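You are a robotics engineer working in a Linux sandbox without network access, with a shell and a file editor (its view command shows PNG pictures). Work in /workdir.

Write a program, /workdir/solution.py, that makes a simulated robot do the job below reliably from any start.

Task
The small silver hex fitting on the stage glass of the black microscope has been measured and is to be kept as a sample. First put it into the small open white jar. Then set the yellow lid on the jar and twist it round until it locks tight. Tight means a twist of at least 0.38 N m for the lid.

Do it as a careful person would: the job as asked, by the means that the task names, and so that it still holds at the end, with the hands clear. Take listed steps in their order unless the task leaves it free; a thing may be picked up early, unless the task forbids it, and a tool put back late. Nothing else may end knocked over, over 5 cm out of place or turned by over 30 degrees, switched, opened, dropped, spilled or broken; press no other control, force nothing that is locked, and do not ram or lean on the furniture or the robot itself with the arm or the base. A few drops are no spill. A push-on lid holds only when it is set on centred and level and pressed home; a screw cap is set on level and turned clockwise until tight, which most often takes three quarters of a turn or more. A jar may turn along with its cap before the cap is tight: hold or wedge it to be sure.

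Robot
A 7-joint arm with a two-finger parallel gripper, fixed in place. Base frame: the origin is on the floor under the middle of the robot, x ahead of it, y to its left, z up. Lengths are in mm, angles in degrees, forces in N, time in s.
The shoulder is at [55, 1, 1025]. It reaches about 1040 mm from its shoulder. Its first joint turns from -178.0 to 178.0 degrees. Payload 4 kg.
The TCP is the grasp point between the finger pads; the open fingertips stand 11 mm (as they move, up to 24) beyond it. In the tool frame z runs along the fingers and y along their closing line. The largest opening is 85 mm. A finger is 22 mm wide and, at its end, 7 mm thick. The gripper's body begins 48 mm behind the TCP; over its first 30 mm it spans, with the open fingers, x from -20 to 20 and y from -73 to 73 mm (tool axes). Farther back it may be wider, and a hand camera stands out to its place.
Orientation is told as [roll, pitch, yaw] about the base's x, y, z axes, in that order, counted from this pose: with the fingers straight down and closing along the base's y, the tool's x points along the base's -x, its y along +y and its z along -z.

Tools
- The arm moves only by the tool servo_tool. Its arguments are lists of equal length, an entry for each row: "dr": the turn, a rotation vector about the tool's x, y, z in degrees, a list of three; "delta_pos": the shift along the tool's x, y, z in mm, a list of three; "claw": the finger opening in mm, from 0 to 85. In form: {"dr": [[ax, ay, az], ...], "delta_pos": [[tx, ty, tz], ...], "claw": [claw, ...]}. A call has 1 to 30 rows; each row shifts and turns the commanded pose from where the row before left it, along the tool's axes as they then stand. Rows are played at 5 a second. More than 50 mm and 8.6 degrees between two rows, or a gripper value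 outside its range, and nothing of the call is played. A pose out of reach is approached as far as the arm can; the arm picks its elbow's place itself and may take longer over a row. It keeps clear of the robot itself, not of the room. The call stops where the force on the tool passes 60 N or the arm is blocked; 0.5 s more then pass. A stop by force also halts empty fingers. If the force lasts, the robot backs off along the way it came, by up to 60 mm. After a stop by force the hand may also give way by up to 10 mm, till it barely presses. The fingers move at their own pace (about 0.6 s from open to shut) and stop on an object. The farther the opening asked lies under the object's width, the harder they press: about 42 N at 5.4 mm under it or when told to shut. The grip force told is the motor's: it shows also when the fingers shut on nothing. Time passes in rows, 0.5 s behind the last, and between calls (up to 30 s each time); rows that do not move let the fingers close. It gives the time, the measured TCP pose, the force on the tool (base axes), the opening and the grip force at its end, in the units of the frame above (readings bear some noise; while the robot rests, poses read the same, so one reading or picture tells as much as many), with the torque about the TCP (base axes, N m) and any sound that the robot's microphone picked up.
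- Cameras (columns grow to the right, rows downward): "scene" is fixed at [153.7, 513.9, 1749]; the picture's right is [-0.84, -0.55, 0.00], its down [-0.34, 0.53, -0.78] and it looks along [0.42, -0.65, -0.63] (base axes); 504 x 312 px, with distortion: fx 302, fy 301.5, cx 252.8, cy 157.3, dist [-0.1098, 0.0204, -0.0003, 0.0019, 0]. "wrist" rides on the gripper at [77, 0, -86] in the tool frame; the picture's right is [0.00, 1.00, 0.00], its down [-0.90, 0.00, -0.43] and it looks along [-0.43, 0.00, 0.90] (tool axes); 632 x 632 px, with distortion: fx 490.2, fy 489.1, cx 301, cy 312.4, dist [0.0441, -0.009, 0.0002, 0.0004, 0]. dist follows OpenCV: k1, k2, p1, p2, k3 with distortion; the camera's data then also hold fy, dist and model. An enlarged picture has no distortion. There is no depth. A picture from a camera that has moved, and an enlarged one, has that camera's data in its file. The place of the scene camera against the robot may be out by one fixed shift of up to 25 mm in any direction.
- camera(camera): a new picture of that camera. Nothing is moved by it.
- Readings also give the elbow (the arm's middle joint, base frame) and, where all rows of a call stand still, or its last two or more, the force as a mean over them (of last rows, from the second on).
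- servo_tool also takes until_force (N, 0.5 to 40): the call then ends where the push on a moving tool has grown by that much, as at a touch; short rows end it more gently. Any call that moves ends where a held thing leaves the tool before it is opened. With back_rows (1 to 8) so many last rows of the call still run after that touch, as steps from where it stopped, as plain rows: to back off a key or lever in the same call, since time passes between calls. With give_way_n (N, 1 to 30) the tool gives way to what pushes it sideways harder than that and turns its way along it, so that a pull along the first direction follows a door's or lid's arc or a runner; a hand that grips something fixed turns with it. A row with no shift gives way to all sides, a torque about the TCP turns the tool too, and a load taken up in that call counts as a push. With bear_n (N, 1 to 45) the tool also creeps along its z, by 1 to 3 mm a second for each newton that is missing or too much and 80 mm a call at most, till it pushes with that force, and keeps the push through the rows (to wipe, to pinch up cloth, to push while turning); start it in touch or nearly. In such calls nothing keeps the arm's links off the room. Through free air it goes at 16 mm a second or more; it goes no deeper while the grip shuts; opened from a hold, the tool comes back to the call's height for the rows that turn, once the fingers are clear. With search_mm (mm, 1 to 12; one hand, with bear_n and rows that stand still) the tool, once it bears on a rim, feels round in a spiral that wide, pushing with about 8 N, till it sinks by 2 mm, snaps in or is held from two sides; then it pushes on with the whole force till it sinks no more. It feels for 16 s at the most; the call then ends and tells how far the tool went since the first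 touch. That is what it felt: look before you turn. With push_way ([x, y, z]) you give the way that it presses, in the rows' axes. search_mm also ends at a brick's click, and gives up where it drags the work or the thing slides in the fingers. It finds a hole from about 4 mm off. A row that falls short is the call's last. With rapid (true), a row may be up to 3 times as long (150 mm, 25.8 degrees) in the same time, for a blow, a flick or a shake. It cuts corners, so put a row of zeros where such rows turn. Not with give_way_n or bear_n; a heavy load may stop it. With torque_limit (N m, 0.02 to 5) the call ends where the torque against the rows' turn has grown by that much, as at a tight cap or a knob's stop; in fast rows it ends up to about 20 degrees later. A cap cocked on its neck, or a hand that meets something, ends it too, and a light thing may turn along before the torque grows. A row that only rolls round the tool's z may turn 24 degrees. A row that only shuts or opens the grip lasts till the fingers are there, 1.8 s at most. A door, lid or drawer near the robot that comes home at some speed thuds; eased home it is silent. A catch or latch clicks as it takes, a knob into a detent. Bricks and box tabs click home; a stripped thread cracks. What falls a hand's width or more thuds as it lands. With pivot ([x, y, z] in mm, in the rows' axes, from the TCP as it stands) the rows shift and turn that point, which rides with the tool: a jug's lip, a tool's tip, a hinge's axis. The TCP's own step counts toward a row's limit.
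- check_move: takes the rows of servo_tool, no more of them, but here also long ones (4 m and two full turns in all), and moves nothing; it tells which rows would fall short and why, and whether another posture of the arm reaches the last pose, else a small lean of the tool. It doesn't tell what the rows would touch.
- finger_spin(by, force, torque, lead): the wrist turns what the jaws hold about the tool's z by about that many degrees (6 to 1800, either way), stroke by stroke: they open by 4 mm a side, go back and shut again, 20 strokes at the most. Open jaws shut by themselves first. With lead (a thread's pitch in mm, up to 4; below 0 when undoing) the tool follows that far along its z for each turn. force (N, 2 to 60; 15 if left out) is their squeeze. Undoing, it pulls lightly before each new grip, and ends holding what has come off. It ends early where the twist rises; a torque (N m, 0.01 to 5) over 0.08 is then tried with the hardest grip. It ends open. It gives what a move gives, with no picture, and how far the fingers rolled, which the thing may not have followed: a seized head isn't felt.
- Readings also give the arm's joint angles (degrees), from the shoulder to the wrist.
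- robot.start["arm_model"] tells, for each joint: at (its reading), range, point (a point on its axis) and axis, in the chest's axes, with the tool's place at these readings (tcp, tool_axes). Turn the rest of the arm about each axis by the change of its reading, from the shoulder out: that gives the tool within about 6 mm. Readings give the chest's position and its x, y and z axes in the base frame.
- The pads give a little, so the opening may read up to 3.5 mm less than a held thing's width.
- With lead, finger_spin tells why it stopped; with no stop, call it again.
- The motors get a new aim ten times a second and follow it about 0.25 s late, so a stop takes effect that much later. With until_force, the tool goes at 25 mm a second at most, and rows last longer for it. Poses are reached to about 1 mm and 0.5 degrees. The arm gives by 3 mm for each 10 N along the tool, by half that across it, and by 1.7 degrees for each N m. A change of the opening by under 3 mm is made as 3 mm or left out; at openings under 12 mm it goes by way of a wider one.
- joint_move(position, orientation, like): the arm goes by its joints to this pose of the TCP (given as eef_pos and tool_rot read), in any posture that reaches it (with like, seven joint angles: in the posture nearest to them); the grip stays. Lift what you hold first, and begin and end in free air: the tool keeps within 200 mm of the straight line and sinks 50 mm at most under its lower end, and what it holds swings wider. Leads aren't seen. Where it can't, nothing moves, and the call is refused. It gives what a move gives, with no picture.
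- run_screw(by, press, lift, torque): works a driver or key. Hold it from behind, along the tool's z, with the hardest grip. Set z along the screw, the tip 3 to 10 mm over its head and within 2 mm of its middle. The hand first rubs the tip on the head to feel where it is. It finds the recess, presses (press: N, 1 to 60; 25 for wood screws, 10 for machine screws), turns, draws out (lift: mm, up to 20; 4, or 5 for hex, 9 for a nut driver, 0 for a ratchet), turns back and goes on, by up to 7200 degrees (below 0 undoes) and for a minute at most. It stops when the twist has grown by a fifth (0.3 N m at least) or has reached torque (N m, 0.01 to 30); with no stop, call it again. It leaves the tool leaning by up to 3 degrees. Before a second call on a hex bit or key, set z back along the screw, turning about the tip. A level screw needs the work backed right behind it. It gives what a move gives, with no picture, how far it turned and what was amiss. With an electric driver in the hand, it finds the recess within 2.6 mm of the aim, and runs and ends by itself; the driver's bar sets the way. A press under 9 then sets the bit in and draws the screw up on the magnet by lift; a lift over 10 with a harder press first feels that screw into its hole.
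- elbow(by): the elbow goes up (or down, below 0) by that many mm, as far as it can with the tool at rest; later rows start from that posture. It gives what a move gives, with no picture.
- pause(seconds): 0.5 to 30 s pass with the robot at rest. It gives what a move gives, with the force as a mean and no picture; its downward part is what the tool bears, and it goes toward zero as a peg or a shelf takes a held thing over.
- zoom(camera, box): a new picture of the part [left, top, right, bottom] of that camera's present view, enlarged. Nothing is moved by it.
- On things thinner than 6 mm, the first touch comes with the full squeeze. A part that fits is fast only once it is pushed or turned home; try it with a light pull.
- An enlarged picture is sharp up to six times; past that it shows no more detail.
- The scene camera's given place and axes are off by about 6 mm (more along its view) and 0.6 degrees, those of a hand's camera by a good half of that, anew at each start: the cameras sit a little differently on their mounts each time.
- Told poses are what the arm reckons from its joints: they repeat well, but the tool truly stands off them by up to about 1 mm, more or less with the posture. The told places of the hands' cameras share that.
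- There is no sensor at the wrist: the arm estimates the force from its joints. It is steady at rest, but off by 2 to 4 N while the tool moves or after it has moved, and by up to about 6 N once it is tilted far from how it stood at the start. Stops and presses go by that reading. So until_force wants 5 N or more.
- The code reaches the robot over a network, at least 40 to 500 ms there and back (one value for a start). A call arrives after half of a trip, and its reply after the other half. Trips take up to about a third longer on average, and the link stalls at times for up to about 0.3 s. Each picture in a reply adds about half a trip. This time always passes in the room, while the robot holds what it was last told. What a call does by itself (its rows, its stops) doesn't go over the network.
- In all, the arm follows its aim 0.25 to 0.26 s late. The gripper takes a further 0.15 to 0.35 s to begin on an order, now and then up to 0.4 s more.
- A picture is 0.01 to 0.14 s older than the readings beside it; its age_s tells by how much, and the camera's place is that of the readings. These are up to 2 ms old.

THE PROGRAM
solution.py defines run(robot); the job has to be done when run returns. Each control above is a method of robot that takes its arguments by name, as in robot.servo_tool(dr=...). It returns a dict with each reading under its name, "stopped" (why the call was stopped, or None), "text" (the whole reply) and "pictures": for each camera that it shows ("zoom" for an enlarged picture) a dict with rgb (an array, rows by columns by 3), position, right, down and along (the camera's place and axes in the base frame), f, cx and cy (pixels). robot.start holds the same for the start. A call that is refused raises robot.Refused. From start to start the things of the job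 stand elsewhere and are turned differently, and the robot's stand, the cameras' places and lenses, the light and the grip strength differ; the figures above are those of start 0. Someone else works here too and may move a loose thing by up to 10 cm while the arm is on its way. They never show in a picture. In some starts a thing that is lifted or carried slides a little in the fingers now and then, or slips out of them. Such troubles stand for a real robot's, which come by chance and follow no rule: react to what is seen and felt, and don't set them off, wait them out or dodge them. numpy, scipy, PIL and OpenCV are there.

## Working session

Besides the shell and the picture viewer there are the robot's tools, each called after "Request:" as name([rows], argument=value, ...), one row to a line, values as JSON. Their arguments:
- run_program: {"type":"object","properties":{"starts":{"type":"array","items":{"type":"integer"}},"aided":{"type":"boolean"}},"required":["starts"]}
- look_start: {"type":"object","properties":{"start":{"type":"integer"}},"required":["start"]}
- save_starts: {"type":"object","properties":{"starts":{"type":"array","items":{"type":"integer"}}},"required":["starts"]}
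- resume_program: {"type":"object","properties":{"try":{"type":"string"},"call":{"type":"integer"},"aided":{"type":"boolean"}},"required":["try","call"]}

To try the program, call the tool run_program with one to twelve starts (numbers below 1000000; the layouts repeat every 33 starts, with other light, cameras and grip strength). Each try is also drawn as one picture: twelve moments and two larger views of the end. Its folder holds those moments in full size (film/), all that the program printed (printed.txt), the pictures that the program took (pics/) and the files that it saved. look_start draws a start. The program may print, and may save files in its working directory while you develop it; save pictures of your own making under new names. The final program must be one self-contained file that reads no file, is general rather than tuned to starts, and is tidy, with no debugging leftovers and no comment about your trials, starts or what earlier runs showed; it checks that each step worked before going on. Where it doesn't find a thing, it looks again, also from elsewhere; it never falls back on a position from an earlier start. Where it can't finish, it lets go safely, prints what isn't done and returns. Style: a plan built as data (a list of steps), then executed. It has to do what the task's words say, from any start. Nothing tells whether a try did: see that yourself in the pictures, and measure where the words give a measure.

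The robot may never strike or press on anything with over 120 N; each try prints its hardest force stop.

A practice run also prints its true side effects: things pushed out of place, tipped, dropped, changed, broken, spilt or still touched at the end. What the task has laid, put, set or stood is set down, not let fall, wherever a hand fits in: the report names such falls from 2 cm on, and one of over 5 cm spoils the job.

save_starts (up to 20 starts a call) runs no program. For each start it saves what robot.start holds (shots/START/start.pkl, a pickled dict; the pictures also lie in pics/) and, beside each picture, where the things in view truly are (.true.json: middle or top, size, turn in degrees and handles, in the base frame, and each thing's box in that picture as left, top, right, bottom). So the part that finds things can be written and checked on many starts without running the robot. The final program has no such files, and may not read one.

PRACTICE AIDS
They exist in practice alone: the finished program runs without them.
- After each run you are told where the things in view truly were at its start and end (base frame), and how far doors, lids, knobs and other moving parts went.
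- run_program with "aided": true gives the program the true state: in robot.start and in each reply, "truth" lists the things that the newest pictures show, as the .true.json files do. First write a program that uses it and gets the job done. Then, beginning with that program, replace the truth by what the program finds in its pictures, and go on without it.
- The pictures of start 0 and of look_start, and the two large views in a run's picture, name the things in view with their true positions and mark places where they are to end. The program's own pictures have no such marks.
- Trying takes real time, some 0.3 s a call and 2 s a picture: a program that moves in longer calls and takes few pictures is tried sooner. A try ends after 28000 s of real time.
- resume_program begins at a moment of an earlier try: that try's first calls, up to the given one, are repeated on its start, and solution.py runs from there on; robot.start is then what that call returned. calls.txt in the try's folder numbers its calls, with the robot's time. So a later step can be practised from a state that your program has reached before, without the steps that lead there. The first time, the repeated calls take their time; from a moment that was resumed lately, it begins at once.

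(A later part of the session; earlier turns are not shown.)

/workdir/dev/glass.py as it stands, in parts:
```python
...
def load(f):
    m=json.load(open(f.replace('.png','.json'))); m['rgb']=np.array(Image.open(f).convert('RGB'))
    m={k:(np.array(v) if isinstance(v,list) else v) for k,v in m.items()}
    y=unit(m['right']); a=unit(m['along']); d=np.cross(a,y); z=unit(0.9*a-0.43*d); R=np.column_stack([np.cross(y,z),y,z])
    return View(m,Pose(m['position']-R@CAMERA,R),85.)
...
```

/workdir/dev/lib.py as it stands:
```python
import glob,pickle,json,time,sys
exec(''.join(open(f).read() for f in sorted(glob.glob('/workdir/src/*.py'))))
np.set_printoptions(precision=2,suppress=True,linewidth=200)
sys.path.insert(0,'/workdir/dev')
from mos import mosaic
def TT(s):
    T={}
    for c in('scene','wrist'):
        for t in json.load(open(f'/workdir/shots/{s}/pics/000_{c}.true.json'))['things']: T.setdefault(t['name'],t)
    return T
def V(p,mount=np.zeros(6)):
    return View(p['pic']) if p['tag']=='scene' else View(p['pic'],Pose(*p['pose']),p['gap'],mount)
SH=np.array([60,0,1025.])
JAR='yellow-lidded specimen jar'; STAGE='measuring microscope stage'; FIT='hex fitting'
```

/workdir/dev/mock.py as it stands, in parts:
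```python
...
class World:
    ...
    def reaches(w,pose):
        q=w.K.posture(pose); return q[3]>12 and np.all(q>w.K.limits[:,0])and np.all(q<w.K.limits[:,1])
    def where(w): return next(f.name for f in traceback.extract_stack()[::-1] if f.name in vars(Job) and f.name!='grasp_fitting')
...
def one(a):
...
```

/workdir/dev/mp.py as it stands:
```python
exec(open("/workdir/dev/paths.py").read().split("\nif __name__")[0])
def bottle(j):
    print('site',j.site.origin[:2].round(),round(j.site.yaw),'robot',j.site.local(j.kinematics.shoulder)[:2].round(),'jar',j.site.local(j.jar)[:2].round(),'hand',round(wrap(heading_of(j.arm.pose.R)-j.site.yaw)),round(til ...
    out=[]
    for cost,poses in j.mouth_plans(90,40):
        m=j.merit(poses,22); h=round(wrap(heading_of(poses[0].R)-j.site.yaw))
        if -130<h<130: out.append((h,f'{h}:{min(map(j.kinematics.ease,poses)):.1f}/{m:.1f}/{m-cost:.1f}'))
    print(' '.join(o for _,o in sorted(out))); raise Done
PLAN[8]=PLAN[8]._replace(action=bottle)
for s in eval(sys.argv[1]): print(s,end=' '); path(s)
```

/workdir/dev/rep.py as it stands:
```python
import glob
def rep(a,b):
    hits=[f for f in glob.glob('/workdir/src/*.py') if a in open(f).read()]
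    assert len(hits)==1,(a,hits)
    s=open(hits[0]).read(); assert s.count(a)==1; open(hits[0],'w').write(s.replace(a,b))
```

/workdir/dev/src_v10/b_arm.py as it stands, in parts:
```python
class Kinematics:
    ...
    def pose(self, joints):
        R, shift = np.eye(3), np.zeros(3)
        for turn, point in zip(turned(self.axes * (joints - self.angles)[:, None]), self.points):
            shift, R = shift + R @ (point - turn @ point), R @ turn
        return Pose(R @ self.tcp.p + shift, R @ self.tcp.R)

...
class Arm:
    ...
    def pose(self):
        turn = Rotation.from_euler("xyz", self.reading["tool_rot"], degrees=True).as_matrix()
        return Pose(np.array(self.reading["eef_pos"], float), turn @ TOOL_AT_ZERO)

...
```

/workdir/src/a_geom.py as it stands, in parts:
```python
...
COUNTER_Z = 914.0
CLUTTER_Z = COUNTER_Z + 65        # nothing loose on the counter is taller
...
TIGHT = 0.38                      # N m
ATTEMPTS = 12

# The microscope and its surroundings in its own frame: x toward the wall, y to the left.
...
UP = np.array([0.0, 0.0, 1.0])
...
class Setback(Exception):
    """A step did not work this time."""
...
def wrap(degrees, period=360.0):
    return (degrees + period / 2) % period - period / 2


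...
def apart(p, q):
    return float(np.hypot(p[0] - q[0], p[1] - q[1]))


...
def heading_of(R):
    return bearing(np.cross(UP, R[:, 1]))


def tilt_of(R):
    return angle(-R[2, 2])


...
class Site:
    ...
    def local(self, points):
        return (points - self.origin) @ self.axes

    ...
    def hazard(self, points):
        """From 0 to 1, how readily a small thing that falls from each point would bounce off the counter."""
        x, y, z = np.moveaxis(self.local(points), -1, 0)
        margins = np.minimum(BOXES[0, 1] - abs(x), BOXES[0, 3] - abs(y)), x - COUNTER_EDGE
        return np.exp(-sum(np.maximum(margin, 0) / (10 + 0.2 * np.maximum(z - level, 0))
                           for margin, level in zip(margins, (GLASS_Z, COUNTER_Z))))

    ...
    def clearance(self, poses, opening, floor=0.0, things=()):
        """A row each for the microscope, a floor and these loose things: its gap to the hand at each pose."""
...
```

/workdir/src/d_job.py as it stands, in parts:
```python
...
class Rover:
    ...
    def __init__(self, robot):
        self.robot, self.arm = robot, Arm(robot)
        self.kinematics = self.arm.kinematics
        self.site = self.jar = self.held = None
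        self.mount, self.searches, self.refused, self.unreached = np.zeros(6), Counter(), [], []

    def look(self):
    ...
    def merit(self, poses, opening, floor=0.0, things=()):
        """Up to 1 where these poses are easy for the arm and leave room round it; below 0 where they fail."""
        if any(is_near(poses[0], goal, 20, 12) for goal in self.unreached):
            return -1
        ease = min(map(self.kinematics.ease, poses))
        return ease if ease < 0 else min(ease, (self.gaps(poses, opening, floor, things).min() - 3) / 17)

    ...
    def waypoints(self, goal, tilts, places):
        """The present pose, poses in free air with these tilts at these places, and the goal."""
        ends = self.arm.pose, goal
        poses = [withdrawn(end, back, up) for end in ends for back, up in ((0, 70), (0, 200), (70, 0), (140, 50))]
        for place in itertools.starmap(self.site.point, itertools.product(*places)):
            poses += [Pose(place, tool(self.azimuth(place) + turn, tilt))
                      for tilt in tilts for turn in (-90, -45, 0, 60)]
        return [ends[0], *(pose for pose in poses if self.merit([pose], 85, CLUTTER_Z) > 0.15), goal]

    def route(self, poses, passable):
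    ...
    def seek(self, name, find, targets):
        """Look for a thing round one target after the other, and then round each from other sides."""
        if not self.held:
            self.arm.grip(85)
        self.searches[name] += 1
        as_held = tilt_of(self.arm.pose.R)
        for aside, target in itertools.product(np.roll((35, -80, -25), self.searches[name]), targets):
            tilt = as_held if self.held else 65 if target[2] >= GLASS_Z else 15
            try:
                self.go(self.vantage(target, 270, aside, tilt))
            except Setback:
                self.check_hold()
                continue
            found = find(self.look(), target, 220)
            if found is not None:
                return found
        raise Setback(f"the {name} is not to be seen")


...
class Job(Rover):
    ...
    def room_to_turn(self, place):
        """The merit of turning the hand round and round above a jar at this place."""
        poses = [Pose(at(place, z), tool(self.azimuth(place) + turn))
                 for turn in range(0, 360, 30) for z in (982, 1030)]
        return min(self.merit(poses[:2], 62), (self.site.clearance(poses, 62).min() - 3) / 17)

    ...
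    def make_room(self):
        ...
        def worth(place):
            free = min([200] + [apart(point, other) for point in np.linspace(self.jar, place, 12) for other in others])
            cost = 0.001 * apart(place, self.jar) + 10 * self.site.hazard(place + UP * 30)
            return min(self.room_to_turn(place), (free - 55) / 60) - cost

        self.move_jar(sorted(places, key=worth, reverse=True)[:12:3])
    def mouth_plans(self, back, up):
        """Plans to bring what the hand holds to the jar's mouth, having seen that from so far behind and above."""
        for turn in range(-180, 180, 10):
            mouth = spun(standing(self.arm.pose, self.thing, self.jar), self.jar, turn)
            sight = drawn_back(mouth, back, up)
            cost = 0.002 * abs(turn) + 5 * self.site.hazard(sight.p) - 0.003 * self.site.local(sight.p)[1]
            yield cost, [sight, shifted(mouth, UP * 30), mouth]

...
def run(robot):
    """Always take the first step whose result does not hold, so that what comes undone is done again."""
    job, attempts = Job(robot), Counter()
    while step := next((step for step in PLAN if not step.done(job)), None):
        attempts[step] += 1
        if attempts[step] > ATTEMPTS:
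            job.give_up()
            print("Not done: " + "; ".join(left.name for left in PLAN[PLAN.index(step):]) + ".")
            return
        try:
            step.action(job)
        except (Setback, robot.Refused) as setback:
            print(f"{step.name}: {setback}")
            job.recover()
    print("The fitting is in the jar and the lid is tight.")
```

```bash
cd /workdir && sed -i 's/^def bottle(j):/import functools; _p=print\ndef bottle(j):\n    print=functools.partial(_p,file=sys.__stdout__)/' dev/mp.py && python dev/mp.py "[1,7,12,21,22]"
```

```text
1 site [630. 275.] 45 robot [-597.  209.] jar [-90. 335.] hand -65 62
-125:-3.0/-3.0/-1.9 -115:-2.7/-2.7/-1.5 -105:-2.3/-2.3/-1.1 -95:-1.9/-1.9/-0.7 -85:-1.5/-1.5/-0.2 -75:-1.1/-1.1/0.1 -65:-0.9/-0.9/0.3 -55:-0.8/-0.8/0.3 -45:-0.7/-0.7/0.3 -35:-0.3/-0.3/0.4 -25:0.0/0.0/0.6 -15:0.7/-1.5/-1.1 -5:-0.0/-0.0/0.3 5:-0.6/-0.6/-0.3 15:-0.7/-0.7/-0.5 25:-0.5/-0.5/-0.3 35:0.1/0.1/0.3 45:0.9/0.9/1.2 55:1.0/-0.2/0.2 65:1.0/-0.2/0.2 75:1.0/-2.1/-1.7 85:1.0/-4.9/-4.5 95:1.0/-4.9/-4.5 105:0.2/-4.9/-4.5 115:-0.9/-0.9/-0.5 125:-1.9/-1.9/-1.5
7 site [590.  49.] 0 robot [-530.  -49.] jar [-140.  335.] hand -71 73
-121:-4.2/-4.2/-3.1 -111:-3.9/-3.9/-2.7 -101:-3.5/-3.5/-2.4 -91:-3.1/-3.1/-2.0 -81:-2.7/-2.7/-1.6 -71:-2.2/-2.2/-1.3 -61:-1.8/-1.8/-1.1 -51:-1.2/-1.2/-0.8 -41:-0.6/-0.6/-0.7 -31:-0.2/-0.2/-0.8 -21:0.1/0.1/-1.1 -11:0.3/0.3/-1.4 -1:0.5/0.5/-1.3 9:1.0/1.0/-0.9 19:0.2/0.2/-1.4 29:-0.6/-0.6/-1.9 39:-1.2/-1.2/-2.0 49:-1.3/-1.3/-1.7 59:-0.8/-0.8/-0.9 69:0.0/-0.5/-0.4 79:1.0/-3.2/-3.1 89:1.0/-3.5/-3.3 99:1.0/-4.9/-4.6 109:1.0/-4.9/-4.6 119:1.0/-4.9/-4.5 129:0.3/-4.9/-4.5
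12 site [690.  49.] 0 robot [-630.  -49.] jar [-165.  335.] hand 47 62
-123:-3.6/-3.6/-2.8 -113:-3.4/-3.4/-2.5 -103:-3.1/-3.1/-2.2 -93:-2.7/-2.7/-1.9 -83:-2.2/-2.2/-1.5 -73:-1.8/-1.8/-1.4 -63:-1.3/-1.3/-1.3 -53:-0.8/-0.8/-1.4 -43:0.4/0.4/-1.0 -33:1.0/1.0/-1.4 -23:1.0/1.0/-2.4 -13:1.0/1.0/-3.0 -3:1.0/1.0/-3.1 7:1.0/1.0/-3.1 17:1.0/1.0/-3.1 27:0.5/0.5/-2.8 37:-0.2/-0.2/-2.5 47:0.3/0.3/-1.1 57:0.7/0.7/0.0 67:1.0/1.0/0.8 77:1.0/0.6/0.7 87:1.0/-1.1/-0.8 97:1.0/-4.0/-3.6 107:1.0/-4.9/-4.4 117:1.0/-4.9/-4.4 127:0.1/-4.9/-4.3
21 site [665. 169.] 45 robot [-547.  308.] jar [-65. 335.] hand -83 70
-123:-2.8/-2.8/-1.6 -113:-2.4/-2.4/-1.2 -103:-1.8/-1.8/-0.5 -93:-1.2/-1.2/0.1 -83:-0.9/-0.9/0.4 -73:-0.8/-0.8/0.5 -63:-0.7/-0.7/0.4 -53:-0.8/-0.8/0.3 -43:-0.8/-0.8/0.2 -33:-0.6/-0.6/0.3 -23:-0.2/-0.2/0.5 -13:-1.1/-1.1/-0.4 -3:-1.8/-1.8/-1.2 7:-1.9/-1.9/-1.4 17:-1.3/-1.3/-0.8 27:-0.5/-0.5/-0.0 37:0.5/0.5/0.9 47:1.0/-0.2/0.2 57:1.0/-0.2/0.2 67:1.0/-2.3/-1.9 77:1.0/-4.0/-3.6 87:0.6/-4.9/-4.5 97:-0.2/-0.2/0.1 107:-1.2/-1.2/-0.8 117:-2.3/-2.3/-1.9 127:-2.7/-2.7/-2.2
22 site [454. 488.] 90 robot [-488.  394.] jar [-65. 335.] hand -20 62
-120:-2.5/-2.5/-1.4 -110:-2.2/-2.2/-1.1 -100:-1.8/-1.8/-0.7 -90:-1.6/-1.6/-0.4 -80:-1.3/-1.3/-0.1 -70:-1.0/-1.0/0.1 -60:-0.8/-0.8/0.4 -50:-0.5/-0.5/0.6 -40:-0.2/-0.2/0.9 -30:-0.6/-0.6/0.4 -20:-1.2/-1.2/-0.4 -10:-1.6/-1.6/-0.8 0:-1.4/-1.4/-0.7 10:-0.9/-0.9/-0.2 20:-0.2/-0.2/0.4 30:0.5/0.5/1.0 40:1.0/0.4/1.0 50:1.0/-0.2/0.4 60:1.0/-0.2/0.3 70:1.0/-2.3/-1.8 80:0.7/-4.9/-4.4 90:0.0/-4.9/-4.4 100:-0.7/-0.7/-0.3 110:-1.6/-1.6/-1.1 120:-2.8/-2.8/-2.3
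```

```bash
cd /workdir && python - <<'EOF'
exec(open('/workdir/dev/rep.py').read())
rep('''            cost = 0.002 * abs(turn) + 5 * self.site.hazard(sight.p) - 0.003 * self.site.local(sight.p)[1]
            yield cost, [''','''            yield 0.003 * abs(turn) + 5 * self.site.hazard(sight.p), [''')
rep('''            cost = 0.001 * apart(place, self.jar) + 10 * self.site.hazard(place + UP * 30)
            return min(self.room_to_turn(place), (free - 55) / 60) - cost
''','''            room = min(self.room_to_turn(place), (free - 55) / 60)
            return min(room, 0.35), room - 0.001 * apart(place, self.jar) - 15 * self.site.hazard(place + UP * 30)
''')
rep('''ATTEMPTS = 12
''','''ATTEMPTS, VAIN_SEARCHES = 12, 4               # so many of one step, and so many in all, before giving up
''')
rep('''        self.mount, self.searches, self.refused, self.unreached = np.zeros(6), Counter(), [], []
''','''        self.mount, self.refused, self.unreached = np.zeros(6), [], []
        self.searches, self.vain_searches = Counter(), 0
''')
rep('''        raise Setback(f"the {name} is not to be seen")
''','''        self.vain_searches += 1
        raise Setback(f"the {name} is not to be seen")
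''')
rep('''        if attempts[step] > ATTEMPTS:''','''        if attempts[step] > ATTEMPTS or job.vain_searches >= VAIN_SEARCHES:''')
EOF
python dev/paths.py "range(33)"; time python dev/mock.py "range(33)" "[0]"
```

```text
risk [ 0.92 37.14] {0: 0.8, 1: 0.7, 2: 1.0, 3: 0.9, 4: 0.8, 5: 0.8, 6: 0.6, 7: 3.2, 8: 0.3, 9: 0.6, 10: 0.5, 11: 0.4, 12: 4.7, 13: 1.1, 14: 0.4, 15: 0.5, 16: 0.6, 17: 0.4, 18: 0.9, 19: 2.1, 20: 0.3, 21: 2.1, 22: 1.5, 23: 0.6, 24: 0.7, 25: 0.7, 26: 0.4, 27: 0.5, 28: 0.8, 29: 0.4, 30: 0.4, 31: 0.7, 32: 0.5}
8/0 ok n129 15s off0 hand(0, 'bottle_fitting') link(62, 'find_microscope')   
22/0 ok n149 16s off10 hand(9, 'locate_fitting') link(40, 'survey_counter') ['carry_jar']  
2 bad of 33
real	3m26.298s
user	6m42.515s
sys	0m2.367s
```

```bash
cd /workdir && cat > dev/lowat.py <<'EOF'
exec(open('/workdir/dev/mock.py').read().split("\nif __name__")[0])
_visit=World.visit
def visit(w,pose,q=None,free=False):
    _visit(w,pose,q,free)
    if w.first: return
    c=w.site.clearance([pose],max(1,round(w.gap/5)*5),COUNTER_Z-6).min()
    if c<float(sys.argv[3]) or not w.reaches(pose): print(w.n,w.where(),round(c),w.reaches(pose),w.held,w.site.local(pose.p).round(),round(wrap(heading_of(pose.R)-w.site.yaw)),round(tilt_of(pose.R)),w.q.round(),file=sys.__stdout__)
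World.visit=visit
print(one((int(sys.argv[1]),int(sys.argv[2]))))
EOF
(python dev/lowat.py 8 0 8 | head -20) & (sleep 1; python dev/lowat.py 22 0 5 | head -20); wait
```

```text
41 bottle_fitting 0 True fitting [   4.   62. 1265.] -75 70 [  4.  35.   0.  54.  70.  80. -86.]
41 bottle_fitting 0 True fitting [   4.   62. 1265.] -75 70 [  4.  35.   0.  54.  70.  80. -86.]
(True, "8/0 ok n129 10s off0 hand(0, 'bottle_fitting') link(62, 'find_microscope')   ")
30 carry_jar 26 False jar [-32. 274. 991.] -12 50 [  50.    7.  -25.  137. -176.   13. -179.]
(True, "22/0 ok n149 14s off10 hand(9, 'locate_fitting') link(40, 'survey_counter') ['carry_jar']  ")
```

```bash
cd /workdir && python - <<'EOF'
exec(open('/workdir/dev/rep.py').read())
rep('''        return [ends[0], *(pose for pose in poses if self.merit([pose], 85, CLUTTER_Z) > 0.15), goal]
''','''        poses = [pose for pose in poses if self.merit([pose], 85, CLUTTER_Z) > 0.15
                 and self.site.clearance([pose], self.arm.opening).min() > 12]
        return [ends[0], *poses, goal]
''')
EOF
python dev/lowat.py 8 0 12 | head; mv src src_new; cp -r dev/src_v10 src; python dev/lowat.py 22 0 5 | head; rm -r src; mv src_new src; python - <<'EOF'
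import pickle
R=pickle.load(open('/workdir/dev/paths.pkl','rb')); print(R[22][-1])
EOF
```

```text
37 take_fitting 11 True None [  16.   17. 1173.] -75 70 [ -0.  39.  -0.  65.  73.  71. -98.]
38 take 11 True None [  16.   17. 1173.] -75 70 [ -0.  39.  -0.  65.  73.  71. -98.]
55 take_lid 11 True None [-190.  464.  936.] 20 0 [20. 27. -0. 91.  0. 61. -0.]
55 take_lid 11 True None [-190.  464.  936.] 20 0 [20. 27. -0. 91.  0. 61. -0.]
56 take 11 True None [-190.  464.  936.] 20 0 [20. 27. -0. 91.  0. 61. -0.]
81 wedge_jar 12 True jar [-175.   43.  987.] -6 30 [-39.  17.   0. 106. -29.  34.  54.]
82 lower_jar 10 True jar [-175.   43.  985.] -6 30 [-39.  17.   0. 106. -29.  34.  54.]
82 lower_jar 9 True jar [-175.   43.  983.] -6 30 [-39.  17.  -0. 107. -29.  34.  54.]
83 release 9 True jar [-175.   43.  983.] -6 30 [-39.  17.  -0. 107. -29.  34.  54.]
119 carry_jar 12 True None [-185.   44. 1000.] -6 30 [-40.  15.  -0. 106. -28.  36.  53.]
30 carry_jar 26 False jar [-32. 274. 991.] -12 50 [  50.    7.  -25.  137. -176.   13. -179.]
(True, "22/0 ok n149 18s off10 hand(9, 'locate_fitting') link(40, 'survey_counter') ['carry_jar']  ")
[-65. 335. 972.]
```

```bash
cd /workdir && (python dev/mock.py "range(33)" "[0]" > dev/m_0.txt; python dev/mock.py "range(33)" "[100]" > dev/m_100.txt) 2>&1; cat dev/m_0.txt dev/m_100.txt
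```

```text
22/0 ok n149 18s off10 hand(9, 'locate_fitting') link(40, 'survey_counter') ['carry_jar']  
1 bad of 33
22/100 ok n191 28s off10 hand(3, 'shift_fitting') link(40, 'survey_counter') ['carry_jar', 'locate_fitting'] drop 0,7,1140 t99 h-74 1x put the fitting into the jar: the arm did not get there (left the tool)
1 bad of 33
```

```bash
cd /workdir && (python dev/mock.py "range(33)" "[1]" > dev/m_1.txt; python dev/mock.py "range(33)" "[200]" > dev/m_200.txt) 2>&1; cat dev/m_1.txt dev/m_200.txt
```

```text
22/1 ok n149 18s off10 hand(9, 'locate_fitting') link(40, 'survey_counter') ['carry_jar']  
1 bad of 33
22/200 ok n208 31s off10 hand(9, 'locate_fitting') link(40, 'survey_counter') ['carry_jar', 'locate_fitting', 'approach'] drop -22,338,914 t0 h-90 1x put the fitting into the jar: the arm did not get there (left the tool)
1 bad of 33
```

```bash
cd /workdir && python dev/final.py && cp solution.py dev/solution_v100.py && diff dev/solution_v098.py solution.py; awk 'length>120' solution.py
```

```text
1605 lines
57c57
< ATTEMPTS = 12
---
> ATTEMPTS, VAIN_SEARCHES = 12, 4               # so many of one step, and so many in all, before giving up
263a264,270
>     def hazard(self, points):
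>         """From 0 to 1, how readily a small thing that falls from each point would bounce off the counter."""
>         x, y, z = np.moveaxis(self.local(points), -1, 0)
>         margins = np.minimum(BOXES[0, 1] - abs(x), BOXES[0, 3] - abs(y)), x - COUNTER_EDGE
>         return np.exp(-sum(np.maximum(margin, 0) / (10 + 0.2 * np.maximum(z - level, 0))
>                            for margin, level in zip(margins, (GLASS_Z, COUNTER_Z))))
> 
835c842,843
<         self.mount, self.searches, self.refused, self.unreached = np.zeros(6), Counter(), [], []
---
>         self.mount, self.refused, self.unreached = np.zeros(6), [], []
>         self.searches, self.vain_searches = Counter(), 0
914c922,924
<         return [ends[0], *(pose for pose in poses if self.merit([pose], 85, CLUTTER_Z) > 0.15), goal]
---
>         poses = [pose for pose in poses if self.merit([pose], 85, CLUTTER_Z) > 0.15
>                  and self.site.clearance([pose], self.arm.opening).min() > 12]
>         return [ends[0], *poses, goal]
917,918c927,928
<         """The cheapest way by some of these poses from the first to the last, or None; a load is kept back from the
<         counter's edge."""
---
>         """The cheapest way by some of these poses from the first to the last, or None; a load is kept low and back
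>         from the counter's edge."""
921,923c931,933
<         costs = 40 + abs(joints[:, None] - joints).max(-1) + 0.3 * np.linalg.norm(points[:, None] - points, axis=-1)
<         if self.held:
<             costs += 2 * np.maximum(0, COUNTER_EDGE + 230 - self.site.local(points)[:, 0])
---
>         hazard = self.site.hazard(np.linspace(points[:, None], points, 12)).mean(0) if self.held else 0
>         lengths = np.linalg.norm(points[:, None] - points, axis=-1)
>         costs = 40 + abs(joints[:, None] - joints).max(-1) + (0.3 + 30 * hazard) * lengths
945c955
<             poses = self.waypoints(goal, (tilt_of(goal.R), 25), ((-220, -110, -30), (-40, 140, 310), (1070, 1205)))
---
>             poses = self.waypoints(goal, (tilt_of(goal.R), 25), ((-220, -110, -20), (-40, 140, 310), (1040, 1205)))
967a978
>         self.vain_searches += 1
1260c1271
<         back_from_edge = self.filled or self.site.local(self.jar)[0] > COUNTER_EDGE + 55
---
>         back_from_edge = self.filled or self.site.local(self.jar)[0] > COUNTER_EDGE + (55 if self.carried else 110)
1273c1284,1285
<             return min(self.room_to_turn(place), (free - 55) / 60) - 0.001 * apart(place, self.jar)
---
>             room = min(self.room_to_turn(place), (free - 55) / 60)
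>             return min(room, 0.35), room - 0.001 * apart(place, self.jar) - 15 * self.site.hazard(place + UP * 30)
1282,1283c1294
<             overhang = max(0, COUNTER_EDGE + 70 - self.site.local(sight.p)[0])
<             yield 0.003 * abs(turn) + 0.01 * overhang, [sight, shifted(mouth, UP * 30), mouth]
---
>             yield 0.003 * abs(turn) + 5 * self.site.hazard(sight.p), [sight, shifted(mouth, UP * 30), mouth]
1585c1596
<         if attempts[step] > ATTEMPTS:
---
>         if attempts[step] > ATTEMPTS or job.vain_searches >= VAIN_SEARCHES:
```

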